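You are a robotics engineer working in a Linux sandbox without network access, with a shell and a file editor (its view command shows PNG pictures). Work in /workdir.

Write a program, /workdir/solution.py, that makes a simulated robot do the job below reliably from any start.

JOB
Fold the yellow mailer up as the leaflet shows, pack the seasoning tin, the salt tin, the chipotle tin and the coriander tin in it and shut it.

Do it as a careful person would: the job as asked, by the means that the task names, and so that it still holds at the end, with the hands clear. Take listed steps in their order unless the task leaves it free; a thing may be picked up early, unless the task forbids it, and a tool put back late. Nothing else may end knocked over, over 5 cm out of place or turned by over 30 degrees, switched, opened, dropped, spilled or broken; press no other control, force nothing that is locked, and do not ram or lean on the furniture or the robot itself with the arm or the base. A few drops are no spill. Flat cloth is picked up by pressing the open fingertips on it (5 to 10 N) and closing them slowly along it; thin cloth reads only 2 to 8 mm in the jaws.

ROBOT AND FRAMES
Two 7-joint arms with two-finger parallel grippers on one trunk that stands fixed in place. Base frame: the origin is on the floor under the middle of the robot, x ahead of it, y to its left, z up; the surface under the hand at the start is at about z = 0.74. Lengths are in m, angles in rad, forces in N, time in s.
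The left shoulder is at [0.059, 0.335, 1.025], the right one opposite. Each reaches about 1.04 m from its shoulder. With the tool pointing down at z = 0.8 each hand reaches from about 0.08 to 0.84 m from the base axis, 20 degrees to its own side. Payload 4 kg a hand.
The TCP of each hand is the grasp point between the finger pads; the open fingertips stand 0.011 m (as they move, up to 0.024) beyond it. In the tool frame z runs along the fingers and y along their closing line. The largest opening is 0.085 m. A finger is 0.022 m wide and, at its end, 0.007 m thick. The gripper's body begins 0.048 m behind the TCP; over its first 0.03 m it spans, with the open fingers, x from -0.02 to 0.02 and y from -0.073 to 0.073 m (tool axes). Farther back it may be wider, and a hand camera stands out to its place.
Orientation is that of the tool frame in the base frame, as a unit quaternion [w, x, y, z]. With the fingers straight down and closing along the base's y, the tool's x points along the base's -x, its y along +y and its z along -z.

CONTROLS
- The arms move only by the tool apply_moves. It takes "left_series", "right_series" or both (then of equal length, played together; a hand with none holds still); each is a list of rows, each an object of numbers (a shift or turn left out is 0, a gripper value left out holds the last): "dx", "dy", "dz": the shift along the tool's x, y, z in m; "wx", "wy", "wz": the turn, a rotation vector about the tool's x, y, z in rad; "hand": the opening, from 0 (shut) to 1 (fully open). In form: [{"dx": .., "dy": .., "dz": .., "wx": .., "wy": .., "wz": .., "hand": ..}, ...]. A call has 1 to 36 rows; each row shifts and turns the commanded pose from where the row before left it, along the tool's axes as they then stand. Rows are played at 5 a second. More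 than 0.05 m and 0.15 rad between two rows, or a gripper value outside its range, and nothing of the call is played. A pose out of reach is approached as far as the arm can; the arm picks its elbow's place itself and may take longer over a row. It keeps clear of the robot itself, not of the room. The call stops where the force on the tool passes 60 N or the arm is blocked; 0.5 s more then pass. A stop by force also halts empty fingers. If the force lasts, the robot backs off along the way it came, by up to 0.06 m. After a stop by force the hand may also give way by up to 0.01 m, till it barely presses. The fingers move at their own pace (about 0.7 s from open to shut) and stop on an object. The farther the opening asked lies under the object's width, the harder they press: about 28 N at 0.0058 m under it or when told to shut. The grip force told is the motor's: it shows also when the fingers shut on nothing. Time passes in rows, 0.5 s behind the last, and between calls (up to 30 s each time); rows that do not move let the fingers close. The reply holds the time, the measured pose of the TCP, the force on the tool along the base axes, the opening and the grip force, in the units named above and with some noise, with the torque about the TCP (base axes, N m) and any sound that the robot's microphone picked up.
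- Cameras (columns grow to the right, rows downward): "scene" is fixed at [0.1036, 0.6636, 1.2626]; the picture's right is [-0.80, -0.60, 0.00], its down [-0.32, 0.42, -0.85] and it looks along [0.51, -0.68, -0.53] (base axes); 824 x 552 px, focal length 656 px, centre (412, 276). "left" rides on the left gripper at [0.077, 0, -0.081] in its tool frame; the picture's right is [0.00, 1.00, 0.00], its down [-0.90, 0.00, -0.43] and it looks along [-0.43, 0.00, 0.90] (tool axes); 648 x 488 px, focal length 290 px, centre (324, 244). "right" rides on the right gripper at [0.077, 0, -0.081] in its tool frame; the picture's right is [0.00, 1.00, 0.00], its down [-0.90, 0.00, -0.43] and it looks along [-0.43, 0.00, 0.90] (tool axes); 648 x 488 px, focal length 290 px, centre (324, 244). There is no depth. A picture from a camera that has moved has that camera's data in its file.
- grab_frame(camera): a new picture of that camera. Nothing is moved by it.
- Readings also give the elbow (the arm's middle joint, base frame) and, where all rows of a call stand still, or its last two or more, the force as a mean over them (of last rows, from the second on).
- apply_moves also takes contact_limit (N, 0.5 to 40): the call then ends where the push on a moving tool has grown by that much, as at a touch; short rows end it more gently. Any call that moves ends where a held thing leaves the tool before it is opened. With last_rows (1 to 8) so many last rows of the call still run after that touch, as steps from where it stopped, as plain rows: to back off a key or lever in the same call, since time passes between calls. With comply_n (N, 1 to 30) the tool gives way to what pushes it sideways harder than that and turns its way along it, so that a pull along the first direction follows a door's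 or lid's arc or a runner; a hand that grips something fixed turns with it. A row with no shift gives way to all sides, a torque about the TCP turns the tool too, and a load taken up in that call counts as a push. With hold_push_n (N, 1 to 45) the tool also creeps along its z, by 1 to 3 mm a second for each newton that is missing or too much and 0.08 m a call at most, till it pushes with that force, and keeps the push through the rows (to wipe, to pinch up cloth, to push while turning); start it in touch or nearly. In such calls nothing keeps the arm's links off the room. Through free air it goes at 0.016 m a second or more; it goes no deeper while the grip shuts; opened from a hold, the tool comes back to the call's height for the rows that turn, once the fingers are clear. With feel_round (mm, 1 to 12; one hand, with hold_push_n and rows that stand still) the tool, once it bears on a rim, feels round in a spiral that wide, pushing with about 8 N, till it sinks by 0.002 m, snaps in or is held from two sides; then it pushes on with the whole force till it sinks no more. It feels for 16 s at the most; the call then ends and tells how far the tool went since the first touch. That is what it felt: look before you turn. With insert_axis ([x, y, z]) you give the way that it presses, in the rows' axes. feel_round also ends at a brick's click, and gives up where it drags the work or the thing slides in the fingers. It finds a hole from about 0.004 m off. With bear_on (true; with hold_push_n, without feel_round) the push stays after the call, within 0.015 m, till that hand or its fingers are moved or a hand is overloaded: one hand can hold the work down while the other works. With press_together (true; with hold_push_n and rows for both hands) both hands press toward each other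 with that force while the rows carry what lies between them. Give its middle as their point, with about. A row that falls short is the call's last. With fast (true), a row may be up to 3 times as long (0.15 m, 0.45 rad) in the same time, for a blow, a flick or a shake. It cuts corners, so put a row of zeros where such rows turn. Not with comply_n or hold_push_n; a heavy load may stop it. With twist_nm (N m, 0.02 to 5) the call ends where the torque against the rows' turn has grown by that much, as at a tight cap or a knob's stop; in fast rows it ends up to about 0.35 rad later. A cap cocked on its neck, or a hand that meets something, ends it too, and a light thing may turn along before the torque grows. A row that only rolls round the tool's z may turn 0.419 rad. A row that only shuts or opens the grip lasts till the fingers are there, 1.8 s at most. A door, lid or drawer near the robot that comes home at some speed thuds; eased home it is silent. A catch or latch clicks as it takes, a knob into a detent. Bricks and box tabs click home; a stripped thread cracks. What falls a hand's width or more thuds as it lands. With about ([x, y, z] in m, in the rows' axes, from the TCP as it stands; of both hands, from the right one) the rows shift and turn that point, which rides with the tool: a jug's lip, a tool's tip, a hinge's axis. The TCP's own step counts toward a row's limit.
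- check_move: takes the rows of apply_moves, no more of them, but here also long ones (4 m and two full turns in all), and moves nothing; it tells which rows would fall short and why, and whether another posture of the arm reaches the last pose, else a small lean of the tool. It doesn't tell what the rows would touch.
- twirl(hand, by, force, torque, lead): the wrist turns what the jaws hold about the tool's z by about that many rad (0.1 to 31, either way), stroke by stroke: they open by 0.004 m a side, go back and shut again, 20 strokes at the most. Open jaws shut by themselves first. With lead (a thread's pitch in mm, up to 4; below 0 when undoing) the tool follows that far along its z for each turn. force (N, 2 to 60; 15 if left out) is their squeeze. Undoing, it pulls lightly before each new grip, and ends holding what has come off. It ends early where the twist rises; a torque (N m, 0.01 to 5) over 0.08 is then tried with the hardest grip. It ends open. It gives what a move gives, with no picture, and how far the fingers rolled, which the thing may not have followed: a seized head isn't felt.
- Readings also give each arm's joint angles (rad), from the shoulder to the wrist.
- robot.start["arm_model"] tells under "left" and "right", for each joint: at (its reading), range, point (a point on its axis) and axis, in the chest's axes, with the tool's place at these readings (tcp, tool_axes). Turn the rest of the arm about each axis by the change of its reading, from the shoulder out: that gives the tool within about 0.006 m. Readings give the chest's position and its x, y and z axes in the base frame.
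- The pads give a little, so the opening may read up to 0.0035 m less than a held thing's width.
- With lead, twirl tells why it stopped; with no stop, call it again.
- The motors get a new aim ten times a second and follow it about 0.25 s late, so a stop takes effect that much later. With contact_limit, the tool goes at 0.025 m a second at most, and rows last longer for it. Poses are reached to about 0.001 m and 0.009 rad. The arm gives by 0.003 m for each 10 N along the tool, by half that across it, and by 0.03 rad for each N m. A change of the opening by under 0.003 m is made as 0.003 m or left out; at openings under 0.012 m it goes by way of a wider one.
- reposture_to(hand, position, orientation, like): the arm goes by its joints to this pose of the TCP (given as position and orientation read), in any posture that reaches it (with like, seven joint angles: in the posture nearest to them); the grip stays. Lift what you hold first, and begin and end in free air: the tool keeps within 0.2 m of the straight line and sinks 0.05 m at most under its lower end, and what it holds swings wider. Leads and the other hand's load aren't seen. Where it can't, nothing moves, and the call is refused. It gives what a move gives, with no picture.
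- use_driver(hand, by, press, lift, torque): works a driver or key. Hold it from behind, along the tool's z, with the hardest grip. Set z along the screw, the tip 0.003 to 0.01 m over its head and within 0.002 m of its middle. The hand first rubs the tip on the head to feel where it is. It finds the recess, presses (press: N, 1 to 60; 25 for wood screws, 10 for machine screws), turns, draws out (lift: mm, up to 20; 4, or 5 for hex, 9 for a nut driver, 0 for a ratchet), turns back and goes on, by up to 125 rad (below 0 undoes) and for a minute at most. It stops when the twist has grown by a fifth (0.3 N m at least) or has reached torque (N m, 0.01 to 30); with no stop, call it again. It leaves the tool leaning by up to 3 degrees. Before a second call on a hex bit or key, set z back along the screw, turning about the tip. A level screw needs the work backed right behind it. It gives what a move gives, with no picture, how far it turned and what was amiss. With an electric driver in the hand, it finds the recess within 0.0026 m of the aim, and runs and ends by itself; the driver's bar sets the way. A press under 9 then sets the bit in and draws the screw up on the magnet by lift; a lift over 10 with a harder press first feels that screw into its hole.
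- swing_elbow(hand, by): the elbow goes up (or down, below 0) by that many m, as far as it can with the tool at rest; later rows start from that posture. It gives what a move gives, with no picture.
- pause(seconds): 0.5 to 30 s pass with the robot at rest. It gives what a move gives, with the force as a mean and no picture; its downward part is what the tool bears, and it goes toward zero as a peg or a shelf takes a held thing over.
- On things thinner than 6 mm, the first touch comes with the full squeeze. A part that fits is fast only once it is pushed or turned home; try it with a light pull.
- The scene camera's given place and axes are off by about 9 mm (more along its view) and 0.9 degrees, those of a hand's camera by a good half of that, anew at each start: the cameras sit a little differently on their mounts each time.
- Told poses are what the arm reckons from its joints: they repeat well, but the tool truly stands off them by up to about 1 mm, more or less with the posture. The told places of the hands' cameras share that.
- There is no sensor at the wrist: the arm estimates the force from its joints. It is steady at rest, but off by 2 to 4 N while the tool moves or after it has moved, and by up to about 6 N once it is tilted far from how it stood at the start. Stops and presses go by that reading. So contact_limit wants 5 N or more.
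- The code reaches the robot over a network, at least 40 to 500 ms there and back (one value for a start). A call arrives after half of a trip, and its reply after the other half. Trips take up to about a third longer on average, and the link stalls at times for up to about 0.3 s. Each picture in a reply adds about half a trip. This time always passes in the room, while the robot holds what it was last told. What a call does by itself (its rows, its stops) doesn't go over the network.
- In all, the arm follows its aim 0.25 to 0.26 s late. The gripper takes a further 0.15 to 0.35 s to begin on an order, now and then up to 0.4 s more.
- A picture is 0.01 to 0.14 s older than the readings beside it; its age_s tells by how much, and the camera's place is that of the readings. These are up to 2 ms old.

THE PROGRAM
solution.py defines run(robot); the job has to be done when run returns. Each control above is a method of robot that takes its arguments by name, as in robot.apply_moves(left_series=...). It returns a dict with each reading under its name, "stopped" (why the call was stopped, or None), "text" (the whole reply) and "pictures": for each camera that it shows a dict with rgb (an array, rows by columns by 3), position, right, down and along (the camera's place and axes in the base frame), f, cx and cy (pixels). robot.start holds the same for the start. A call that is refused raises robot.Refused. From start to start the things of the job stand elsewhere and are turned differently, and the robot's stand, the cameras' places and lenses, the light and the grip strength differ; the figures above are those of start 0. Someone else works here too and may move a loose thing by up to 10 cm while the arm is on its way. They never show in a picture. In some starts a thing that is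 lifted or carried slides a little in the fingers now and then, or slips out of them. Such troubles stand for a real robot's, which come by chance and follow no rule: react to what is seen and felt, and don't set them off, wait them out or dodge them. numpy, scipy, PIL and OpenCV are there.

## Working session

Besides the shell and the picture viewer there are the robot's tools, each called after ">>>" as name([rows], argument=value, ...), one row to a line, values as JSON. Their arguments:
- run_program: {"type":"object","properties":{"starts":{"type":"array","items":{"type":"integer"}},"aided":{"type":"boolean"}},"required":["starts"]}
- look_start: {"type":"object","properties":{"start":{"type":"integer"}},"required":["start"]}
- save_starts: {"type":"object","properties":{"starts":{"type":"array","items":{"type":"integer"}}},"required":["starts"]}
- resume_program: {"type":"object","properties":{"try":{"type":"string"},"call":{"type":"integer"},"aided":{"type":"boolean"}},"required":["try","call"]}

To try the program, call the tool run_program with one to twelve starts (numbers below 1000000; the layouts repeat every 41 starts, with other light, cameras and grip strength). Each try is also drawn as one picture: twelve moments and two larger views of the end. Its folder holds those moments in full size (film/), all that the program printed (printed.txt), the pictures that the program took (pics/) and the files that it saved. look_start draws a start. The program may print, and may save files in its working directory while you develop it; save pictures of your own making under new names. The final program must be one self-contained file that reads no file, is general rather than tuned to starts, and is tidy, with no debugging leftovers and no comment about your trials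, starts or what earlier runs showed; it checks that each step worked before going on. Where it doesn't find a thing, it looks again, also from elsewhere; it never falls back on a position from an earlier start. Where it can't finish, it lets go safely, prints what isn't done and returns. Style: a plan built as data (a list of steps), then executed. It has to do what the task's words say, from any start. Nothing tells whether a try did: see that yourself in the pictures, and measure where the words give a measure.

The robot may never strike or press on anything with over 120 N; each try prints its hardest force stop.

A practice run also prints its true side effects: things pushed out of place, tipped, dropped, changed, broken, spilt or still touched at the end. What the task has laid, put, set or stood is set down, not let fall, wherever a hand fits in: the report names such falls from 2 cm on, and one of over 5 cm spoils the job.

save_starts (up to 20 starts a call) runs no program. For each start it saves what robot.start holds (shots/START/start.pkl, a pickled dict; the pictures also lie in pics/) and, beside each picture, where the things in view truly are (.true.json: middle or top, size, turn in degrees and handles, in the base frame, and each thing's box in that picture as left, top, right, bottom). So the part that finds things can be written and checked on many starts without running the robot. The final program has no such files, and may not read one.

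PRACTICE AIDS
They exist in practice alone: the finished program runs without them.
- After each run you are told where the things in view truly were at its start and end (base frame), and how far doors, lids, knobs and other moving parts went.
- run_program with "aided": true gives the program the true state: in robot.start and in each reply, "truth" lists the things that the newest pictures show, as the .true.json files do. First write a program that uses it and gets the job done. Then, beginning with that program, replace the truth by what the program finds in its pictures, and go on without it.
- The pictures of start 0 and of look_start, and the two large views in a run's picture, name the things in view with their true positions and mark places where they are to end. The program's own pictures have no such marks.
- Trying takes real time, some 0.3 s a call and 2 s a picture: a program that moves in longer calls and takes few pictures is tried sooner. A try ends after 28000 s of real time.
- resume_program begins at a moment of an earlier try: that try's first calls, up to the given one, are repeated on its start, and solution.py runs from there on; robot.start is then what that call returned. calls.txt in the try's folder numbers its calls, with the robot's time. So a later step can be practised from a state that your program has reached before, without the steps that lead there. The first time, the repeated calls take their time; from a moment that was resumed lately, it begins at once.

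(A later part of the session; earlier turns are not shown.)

View /workdir/pics/m.png

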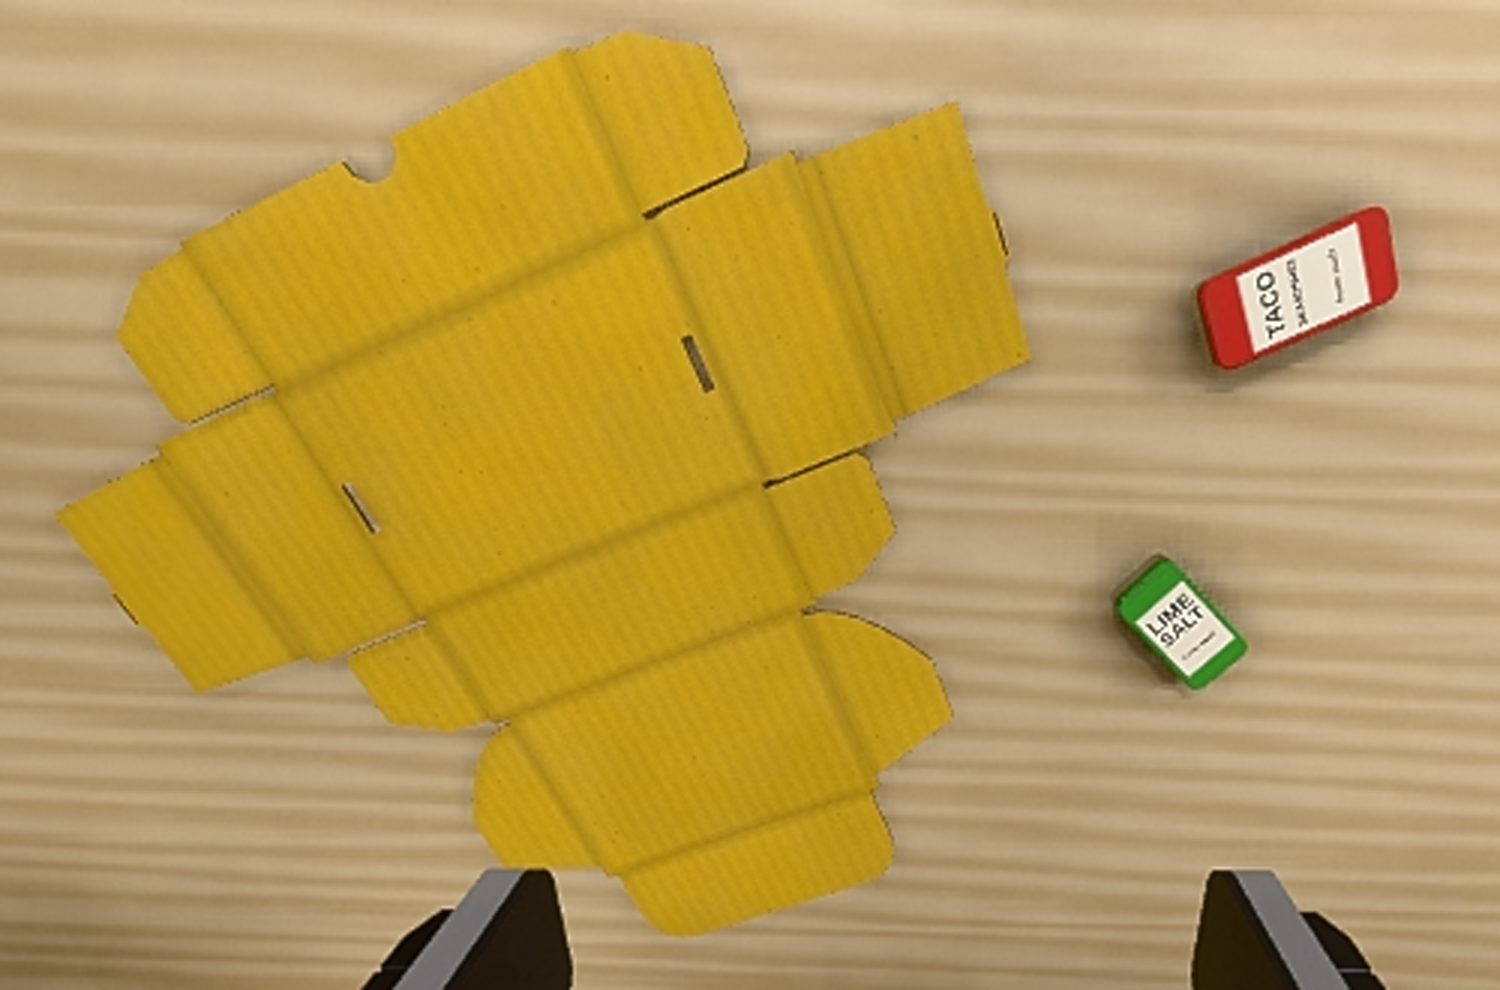

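```bash
cd /workdir && ls && cat src/a_geo.py
```

```text
L
__pycache__
dev.py
g2.py
geo.py
kit.py
model.py
mont.py
pics
runs
shots
solution.py
src
st1.py
st2.py
st3.py
start0
summ.py
t1.py
"""Folds a flat mailer into a box, packs four tins in it and shuts it.

Lengths are in mm and angles in degrees. The world frame has X to the robot's right, Y ahead and Z up from
the table. The mailer's frame has its origin under the middle of the floor and Y toward the lid. A side is
+1 (right) or -1 (left); hand poses are written for the right hand and mirrored for the left.
"""
import re
from collections import namedtuple
from functools import partial

import cv2
import numpy as np
from scipy.optimize import least_squares
from scipy.spatial.transform import Rotation

RIGHT, LEFT = 1, -1
SIDES = (RIGHT, LEFT)
NAME = {RIGHT: "right", LEFT: "left"}


class Trouble(Exception):
    """A step did not go as planned."""


# ---------------------------------------------------------------- geometry

def vec(*values):
    return np.array(values, float)


def rotation(rotvec):
    return Rotation.from_rotvec(rotvec).as_matrix()


def rotvec(matrix):
    return Rotation.from_matrix(matrix).as_rotvec()


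def rot_x(angle):
    return rotation([np.radians(angle), 0, 0])


def rot_y(angle):
    return rotation([0, np.radians(angle), 0])


def rot_z(angle):
    return rotation([0, 0, np.radians(angle)])


def unit(angle):
    return vec(np.cos(np.radians(angle)), np.sin(np.radians(angle)))


def wrap(angle, period=360):
    return (angle + period / 2) % period - period / 2


def rectangle(x0, x1, y0, y1):
    return [(x0, y0), (x1, y0), (x1, y1), (x0, y1)]


BASE_TO_WORLD = rot_z(90)
TABLE = vec(0, 0, 740)


def to_world(position):
    return BASE_TO_WORLD @ (1000 * np.asarray(position, float)) - TABLE


# ---------------------------------------------------------------- the mailer and the tins

BOARD = 2.8
HALF_DEPTH = 51.4
Panel = namedtuple("Panel", "parent hinge outward outline")


def part(name, side):
    return f"{NAME[side]} {name}"


def make_panels():
    """The blank's convex panels as they lie flat, each hinged to its parent."""
    flap = [(73, 208.9), (73, 245), (68, 256), (58, 260)]
    ear = [(84.9, 54), (128, 54), (132, 58), (132, 92), (107, 106), (84.9, 106)]
    wing = [(77.2, 112), (89, 115), (101, 122), (111, 131), (119, 141), (125, 153), (125, 178), (92, 201), (77.2, 204)]
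    inner = [(153.2, -49), (209.5, -46), (209.5, 46), (153.2, 49)]
    table = [("floor", None, None, None, rectangle(-88.3, 88.3, -51.4, 51.4)),
             ("front", "floor", (0, -51.4), (0, -1), rectangle(-85, 85, -109.5, -51.4)),
             ("back", "floor", (0, 51.4), (0, 1), rectangle(-85, 85, 51.4, 109.2)),
             ("lid", "back", (0, 109.2), (0, 1), rectangle(-77.2, 77.2, 109.2, 208.9)),
             ("flap", "lid", (0, 208.9), (0, 1), flap + [(-x, y) for x, y in flap[::-1]])]
    for side in SIDES:
        for name, parent, outline in (("back ear", "back", ear),
                                      ("front ear", "front", [(x, -y) for x, y in ear]),
                                      ("wing", "lid", wing),
                                      ("outer", "floor", rectangle(88.3, 146.3, -52.5, 52.5)),
                                      ("top", part("outer", side), rectangle(146.3, 153.2, -49, 49)),
                                      ("inner", part("top", side), inner)):
            table.append((part(name, side), parent, (side * outline[0][0], 0), (side, 0),
                          [(side * x, y) for x, y in outline]))
    panels = {}
    for name, parent, hinge, outward, outline in table:
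        outline = np.array(outline, float)
        if cv2.contourArea(outline.astype(np.float32), oriented=True) < 0:
            outline = outline[::-1]
        panels[name] = Panel(parent, hinge, outward, outline)
    return panels


PANELS = make_panels()
TINS = {"seasoning": (34, 70), "chipotle": (34, 70), "salt": (32, 60), "coriander": (32, 60)}
TIN_HEIGHT = 18


def fold(angles):
    """Rotation and shift that carry each panel from the flat blank to its place at these crease angles."""
    frames = {"floor": (np.eye(3), np.zeros(3))}
    for name, panel in PANELS.items():
        if panel.parent:
            axes, shift = frames[panel.parent]
            if angles.get(name):
                turn = rotation(np.radians(angles[name]) * vec(panel.outward[1], -panel.outward[0], 0))
                hinge = vec(*panel.hinge, BOARD / 2)
                axes, shift = axes @ turn, shift + axes @ (hinge - turn @ hinge)
            frames[name] = (axes, shift)
    return frames


def spot(angles, name, x, y):
    """Where the blank's point (x, y) on a panel gets to."""
    axes, shift = fold(angles)[name]
    return axes @ vec(x, y, BOARD / 2) + shift


def place_points(place, points):
    """Points of a frame that stands at place = (X, Y, yaw), in the world."""
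    return points @ rot_z(place[2]).T + vec(place[0], place[1], 0)
```

```bash
cd /workdir && cat dev.py model.py kit.py
```

```text
import numpy as np, json
from scipy.spatial.transform import Rotation as Ro
def R_of(q): return Ro.from_quat([q[1],q[2],q[3],q[0]]).as_matrix()
def rot(v): return Ro.from_rotvec(v).as_matrix()
Rx=lambda d:rot([np.radians(d),0,0])
Ry=lambda d:rot([0,np.radians(d),0])
Rz=lambda d:rot([0,0,np.radians(d)])
D=np.diag([-1.,1,-1])
V=lambda *a:np.array(a,float)
def tipz(gap):
    y=0.037-(0.0854-gap)/2
    return 0.011+np.sqrt(0.0575**2-y*y)-0.044
class Ear:
    def __init__(s,r): s.r=r
    def __getattr__(s,n):
        f=getattr(s.r,n)
        if not callable(f): return f
        def g(**kw):
            x=f(**kw)
            for l in x['text'].split('\n'):
                if 'heard' in l: print('  ***',n,x.get('time'),l)
            return x
        return g
class A:
    def __init__(s,robot):
        s.r=Ear(robot); s.last=robot.start
        if 'left_position' not in s.last: s.last=robot.pause(seconds=0.5)
        s.cmd={h:s.pose(h) for h in ('left','right')}
        s.hand={h:round(s.last[h+'_finger_gap']/0.085,2) for h in ('left','right')}
        s.T={}
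    def pose(s,h): return np.array(s.last[h+'_position']),R_of(s.last[h+'_orientation'])
    def sync(s,h): s.cmd[h]=s.pose(h)
    def play(s,paths,step=0.04,ang=0.13,quiet=False,**kw):
        """paths: hand -> list of (tcp, R, hand or None), equal lengths"""
        hs=list(paths); n=len(paths[hs[0]]); rows={h:[] for h in hs}
        cur={h:s.cmd[h] for h in hs}
        for k in range(n):
            m=1
            for h in hs:
                p,R,g=paths[h][k]; p0,R0=cur[h]
                m=max(m,np.ceil(np.linalg.norm(p-p0)/step-1e-6),np.ceil(np.linalg.norm(Ro.from_matrix(R0.T@R).as_rotvec())/ang-1e-6))
            m=int(m)
            for h in hs:
                p,R,g=paths[h][k]; p0,R0=cur[h]; w=Ro.from_matrix(R0.T@R).as_rotvec()/m; Rc=R0
                for i in range(m):
                    d=Rc.T@(p-p0)/m
                    row=dict(dx=d[0],dy=d[1],dz=d[2],wx=w[0],wy=w[1],wz=w[2])
                    if g is not None: row['hand']=s.hand[h]+(g-s.hand[h])*(i+1)/m if kw.get('ramp') else g
                    rows[h].append({a:float(b) for a,b in row.items()}); Rc=Rc@rot(w)
                if g is not None: s.hand[h]=g
                cur[h]=(p,R)
        kw.pop('ramp',None)
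        N=len(rows[hs[0]])
        for i in range(0,N,36):
            s.last=s.r.apply_moves(**{h+'_series':rows[h][i:i+36] for h in hs},**kw)
            if s.last['stopped'] or 'out of reach' in s.last['text']:
                for h in hs: s.sync(h)
                break
        else:
            s.cmd.update(cur)
        if 'hold_push_n' in kw:
            for h in hs: s.sync(h)
        if not quiet: s.show(hs)
        if 'out of reach' in s.last['text']: print([l for l in s.last['text'].split('\n') if 'reach' in l]); raise SystemExit
        return s.last['stopped']
    def show(s,hs=('left','right')):
        L=s.last; extra=[l for l in L['text'].split('\n') if not l.startswith(('left_','right_','chest','time')) and 'joints allow' not in l and 'stops so far' not in l]
        print(f"t={L['time']:.1f}",' | '.join(f"{h[0]} p={np.round(s.pose(h)[0]*1000,1)} err={np.round((s.pose(h)[0]-s.cmd[h][0])*1000,1)} F={L[h+'_force']} gap={L[h+'_finger_gap']}" for h in hs),extra or '')
    def go(s,h,p,R,g=None,**kw): return s.play({h:[(p,R,g)]},**kw)
    def tip(s,h,p,R,g=None):
        gg=s.hand[h] if g is None else g
        return (p-R[:,2]*tipz(gg*0.085),R,g)
    def grip(s,h,g): return s.play({h:[(*s.cmd[h],g)]})
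    def look(s,cam='scene',keys=None):
        r=s.r.grab_frame(camera=cam)
        T={t['name'].replace('yellow mailer ','').replace('yellow ',''):t for t in r.get('truth',[])}
        s.T.update(T)
        m=T.get('mailer',{})
        print('   look',cam,m.get('centre'),m.get('yaw'),m.get('tilt'),{n:t['now'] for n,t in T.items() if 'now' in t and abs(t['now'])>0.5})
        return r
    def frame(s):
        m=s.T['mailer']; return V(m['centre'][0],m['centre'][1],0.74),Rz(m['yaw'])
import builtins
_log=open('log.txt','w',buffering=1)
def print(*a): builtins.print(*a,file=_log)
def tool(yaw,lean_dir=0,lean=0):
    """fingers down, turned by yaw; the body leans toward heading lean_dir"""
    return Rz(lean_dir)@Ry(lean)@Rz(yaw-lean_dir)@D
"""dev: geometry of blank and hand, clearance checks (mm, deg, mailer frame)"""
import numpy as np
from scipy.spatial import cKDTree
from scipy.spatial.transform import Rotation as Ro
V=lambda *a:np.array(a,float)
def rot(v): return Ro.from_rotvec(v).as_matrix()
Rx=lambda d:rot([np.radians(d),0,0])
Ry=lambda d:rot([0,np.radians(d),0])
Rz=lambda d:rot([0,0,np.radians(d)])
D=np.diag([-1.,1,-1])
def rect(x0,x1,y0,y1): return [(x0,y0),(x1,y0),(x1,y1),(x0,y1)]
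PAN={'floor':(None,None,None,rect(-88.3,88.3,-51.4,51.4)),
 'front':('floor',(0,-51.4),(0,-1),rect(-85,85,-109.5,-51.4)),
 'back':('floor',(0,51.4),(0,1),rect(-85,85,51.4,109.2)),
 'lid':('back',(0,109.2),(0,1),rect(-77.2,77.2,109.2,208.9)),
 'flap':('lid',(0,208.9),(0,1),[(-73,208.9),(73,208.9),(73,245),(68,256),(58,260),(-58,260),(-68,256),(-73,245)])}
for s,n in ((1,'R'),(-1,'L')):
    m=lambda P:[(s*x,y) for x,y in P]
    ear=[(84.9,54),(128,54),(132,58),(132,92),(107,106),(84.9,106)]
    PAN['bear'+n]=('back',(s*84.9,0),(s,0),m(ear))
    PAN['fear'+n]=('front',(s*84.9,0),(s,0),m([(x,-y) for x,y in ear]))
    PAN['wing'+n]=('lid',(s*77.2,0),(s,0),m([(77.2,112),(89,115),(101,122),(111,131),(119,141),(125,153),(125,178),(92,201),(77.2,204)]))
    PAN['outer'+n]=('floor',(s*88.3,0),(s,0),m(rect(88.3,146.3,-52.5,52.5)))
    PAN['top'+n]=('outer'+n,(s*146.3,0),(s,0),m(rect(146.3,153.2,-49,49)))
    PAN['inner'+n]=('top'+n,(s*153.2,0),(s,0),m([(153.2,-49),(209.5,-46),(209.5,46),(153.2,49)]))
def frames(ang):
    T={}
    for n,(par,h,o,_) in PAN.items():
        if par is None: T[n]=ang.get('base',(np.eye(3),np.zeros(3))); continue
        R=rot(np.radians(ang.get(n,0))*V(o[1],-o[0],0)); p=V(*h,1.4)
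        R0,t0=T[par]; T[n]=(R0@R,t0+R0@(p-R@p))
    return T
def tipz(gap):
    y=37-(85.4-gap)/2
    return 11+np.sqrt(57.5**2-y*y)-44
def _box(x0,x1,y0,y1,s0,s1,d=3):
    g=[np.linspace(a,b,max(2,int(abs(b-a)/d)+1)) for a,b in ((x0,x1),(y0,y1),(s0,s1))]
    P=np.stack(np.meshgrid(*g),-1).reshape(-1,3)
    k=np.isclose(P[:,0],x0)|np.isclose(P[:,0],x1)|np.isclose(P[:,1],y0)|np.isclose(P[:,1],y1)|np.isclose(P[:,2],s0)|np.isclose(P[:,2],s1)
    return P[k]
def _cyl(r,s0,s1,d=6):
    a,s=np.meshgrid(np.arange(0,2*np.pi,d/r),np.arange(s0,s1+1,d))
    return np.c_[r*np.cos(a.ravel()),r*np.sin(a.ravel()),s.ravel()]
_H={}
def hand(gap):
    """points by part, tool axes, origin at the fingertips' middle"""
    gap=round(gap)
    if gap in _H: return _H[gap]
    t=tipz(gap); g=gap/2; H={}
    two=lambda P:np.r_[P,P*[1,-1,1]]
    H['tip']=two(_box(-11,11,g,g+6.5,0,8,1.5))
    H['fing']=two(_box(-11,11,g,g+12,8,40,2))
    out=max(60,min(73,g+45))
    L=[]
    for s in np.arange(42,t+63,3):
        y=np.interp(s,[42,t+62 if gap<40 else t+40],[g+28,out]); x=np.interp(s-t,[13,37,70],[13,14,18])
        L.append(_box(-x,x,max(g,y-30),y,s,s+.1))
    H['link']=two(np.vstack(L))
    H['palm']=np.r_[_box(-18,18,-38,38,t+48,t+62,4),_box(-20,20,-out,out,t+62,t+80,4)]
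    H['body']=np.r_[_cyl(40,t+85,t+130),_cyl(47,t+130,t+330,8)]
    H['box']=_box(-53,-28,-20,20,t+74,t+120,4)
    H['cam']=np.r_[_box(58,95,-22,22,t+75,t+112,4),_box(35,80,-47,47,t+140,t+190,6),_box(35,70,-10,10,t+100,t+125,5)]
    _H[gap]={k:v*[1,1,-1] for k,v in H.items()}
    return _H[gap]
def polydist(P,poly):
    A=np.array(poly,float); B=np.roll(A,-1,0); E=B-A
    d=P[:,None]-A; t=np.clip((d*E).sum(-1)/(E*E).sum(-1),0,1)
    dist=np.linalg.norm(d-t[...,None]*E,axis=-1).min(1)
    c=E[:,0]*d[...,1]-E[:,1]*d[...,0]
    return np.where((c>=0).all(1)|(c<=0).all(1),0,dist)
def clear(ang,hands,lim=8,cx=470):
    """hands: side -> (tip,R,gap); returns {what: distance} for all under lim"""
    T=frames(ang); out={}; W={}
    for s,(p,R,g) in hands.items():
        n='R' if s>0 else 'L'; W[s]={k:v@R.T+p for k,v in hand(g).items()}
        for k,P in W[s].items():
            if k not in('tip',) and P[:,2].min()<lim: out[f'{n}.{k}/table']=P[:,2].min()
            for pn,(Rp,tp) in T.items():
                Q=(P-tp)@Rp; dz=np.abs(Q[:,2]-1.4); m=dz<lim+1.4
                if m.any():
                    d=np.hypot(polydist(Q[m,:2],PAN[pn][3]),np.maximum(dz[m]-1.4,0)).min()
                    if d<lim: out[f'{n}.{k}/{pn}']=d
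        w=p-R[:,2]*(310+tipz(g)); d=np.linalg.norm(w-V(335*s,59-cx,285))
        if d>720 or d<260: out[f'{n}.reach']=-d
    if len(W)==2:
        for k,P in W[1].items():
            tr=cKDTree(P)
            for j,Q in W[-1].items():
                d=tr.query(Q,distance_upper_bound=lim+12)[0].min()
                if d<lim+12: out[f'R.{k}/L.{j}']=d
    return out
def sweep(states,name='',**kw):
    W={}
    for i,(ang,hands) in enumerate(states):
        for k,d in clear(ang,hands,**kw).items():
            if k not in W or d<W[k][0]: W[k]=(d,i)
    print(name,' '.join(f'{k}={d:.0f}@{i}' for k,(d,i) in W.items()))
def tool(s,yaw,az=0,lean=0):
    """right hand as given, left hand mirrored. yaw 0: camera inward; 90: camera to the front; az 0: leans to its own side, 90: to the lid"""
    if s<0: yaw,az=180-yaw,180-az
    return Rz(az)@Ry(lean)@Rz(yaw-az)@D
def pose(s,x,y,z,yaw=0,az=0,lean=0,gap=0): return (V(s*x,y,z),tool(s,yaw,az,lean),gap)
def touch(ang,panel,x,y,R,gap=0,off=0,face=-1):
    """pose whose shut fingertip touches the panel's outer (face=-1) or inner face at blank point x,y"""
    Rp,tp=frames(ang)[panel]; n=face*Rp[:,2]; l=R.T@n
    sup=9*abs(l[0])+4.5*abs(l[1])+2*np.hypot(l[0],l[1])
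    return (Rp@V(x,y,1.4)+tp+n*(1.4+sup+off),R,gap)
def chk(states,name='',lim=6,ok=(),**kw):
    W={}
    for i,(ang,hands) in enumerate(states):
        for k,d in clear(ang,hands,lim=lim,**kw).items():
            if any(o in k for o in ok) or k[2:] in('tip/floor','fing/floor','fing/table'): continue
            if k not in W or d<W[k][0]: W[k]=(d,i)
    print(name,' '.join(f'{k}={d:.0f}@{i}' for k,(d,i) in W.items()))
"""dev: motion in the mailer frame (mm) with truth"""
from dev import A,print
from model import *
NM={'front wall':'front','back wall':'back','tuck flap':'flap','lid':'lid'}
for a,b in (('left','L'),('right','R')):
    for c,d in (('front ear','fear'),('back ear','bear'),('outer wall','outer'),('wall top','top'),('inner wall','inner'),('lid wing','wing')): NM[f'{a} {c}']=d+b
HN={1:'right',-1:'left'}
class K(A):
    def __init__(s,robot):
        super().__init__(robot); s.ang={}
    def see(s,*cams,msg='',frame=True):
        for cam in cams or ('scene',):
            r=s.r.grab_frame(camera=cam)
            T={t['name'].replace('yellow mailer ','').replace('yellow ',''):t for t in r.get('truth',[])}
            s.T.update(T)
            s.ang.update({NM.get(n,n):t['now'] for n,t in T.items() if 'now' in t})
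        m=s.T['mailer']
        if frame: s.o=V(m['centre'][0]*1000,m['centre'][1]*1000,740); s.M=Rz(m['yaw'])
        print(f"  [{msg}]",m['centre'],m['yaw'],m.get('tilt') or '',' '.join(f'{n}={v:.0f}' for n,v in sorted(s.ang.items()) if abs(v)>1.5))
    def conv(s,p):
        t,R,g=p; R=s.M@R
        return ((s.o+s.M@t-R[:,2]*tipz(g))/1000,R,g/85)
    def mv(s,side,poses,step=40,show=False,**kw):
        return s.mv2({side:poses},step,show,**kw)
    def guard(s,d):
        cur={k:s.cm(k) for k in (1,-1)}; n=len(next(iter(d.values())))
        for i in range(n):
            nxt={k:d[k][i] if k in d else cur[k] for k in cur}
            m=1+int(max(np.linalg.norm(nxt[k][0]-cur[k][0])/25+np.degrees(np.linalg.norm(Ro.from_matrix(cur[k][1].T@nxt[k][1]).as_rotvec()))/12 for k in cur))
            for u in np.arange(1,m+1)/m:
                W=[]
                for k in cur:
                    R=cur[k][1]@rot(u*Ro.from_matrix(cur[k][1].T@nxt[k][1]).as_rotvec())
                    W.append(np.vstack(list(hand(nxt[k][2]).values()))[::5]@R.T+cur[k][0]+u*(nxt[k][0]-cur[k][0]))
                dd=cKDTree(W[0]).query(W[1],distance_upper_bound=20)[0].min()
                if dd<7: print('HANDS MEET',round(dd,1),i,u,[np.round(nxt[k][0]) for k in cur]); raise SystemExit
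            cur=nxt
    def mv2(s,d,step=40,show=False,**kw):
        s.guard(d)
        st=s.play({HN[k]:[s.conv(p) for p in v] for k,v in d.items()},step=step/1000,quiet=True,**kw)
        if st and 'held thing' in st and not kw:
            print('  (held thing stop)'); st=s.play({HN[k]:[s.conv(v[-1])] for k,v in d.items()},step=step/1000,quiet=True)
        for k in d:
            q=np.array(s.last[HN[k]+'_joint angles'])
            if (np.abs(q)>[2.85,2.05,2.85,2.4,2.85,1.92,2.85]).any(): print('  joints',HN[k],q,np.round(s.at(k)[0]))
        if show or st: s.rep(list(d))
        return st
    def at(s,side):
        h=HN[side]; p,R=s.pose(h); g=s.last[h+'_finger_gap']*1000
        return (s.M.T@(p*1000+R[:,2]*tipz(g)-s.o),s.M.T@R,g)
    def cm(s,side):
        h=HN[side]; p,R=s.cmd[h]; g=s.hand[h]*85
        return (s.M.T@(p*1000+R[:,2]*tipz(g)-s.o),s.M.T@R,g)
    def rep(s,sides=(1,-1),msg=''):
        L=s.last; extra=[l for l in L['text'].split('\n') if not l.startswith(('left_','right_','chest','time')) and 'joints allow' not in l and 'stops so far' not in l]
        f=lambda v:'('+','.join(f'{x:.1f}' for x in v)+')'
        print(f"t={L['time']:.0f}",msg,' | '.join(f"{HN[k][0]} {f(s.at(k)[0])} e{f(s.M.T@(s.pose(HN[k])[0]-s.cmd[HN[k]][0])*1000)} F{f(s.M.T@V(*L[HN[k]+'_force']))} g{s.at(k)[2]:.1f}" for k in sides),extra or '')
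    def up(s,side,dz,**kw):
        t,R,g=s.cm(side); s.mv(side,[(t+[0,0,dz],R,g)],**kw)
    def out(s,side,d,**kw):
        t,R,g=s.cm(side); s.mv(side,[(t-R[:,2]*d,R,g)],**kw)
    def hold(s,side,p,depth=15,via=40):
        t,R,g=p; z=2.8+np.max(-(hand(g)['tip']@R.T)[:,2]); t=V(t[0],t[1],z)
        s.mv(side,[(t+[0,0,via],R,g),(t+[0,0,6],R,g)])
        s.mv(side,[(t-[0,0,depth],R,g)],step=8)
    def wait(s,t): s.last=s.r.pause(seconds=t)
def cs(t): return V(np.cos(np.radians(t)),np.sin(np.radians(t)))
def _free(s,side,dz=40):
    s.up(side,dz); s.wait(0.5); s.sync(HN[side])
K.free=_free
def _turn(s,side,p,via_yaws):
    pass
SN={1:'R',-1:'L'}
```

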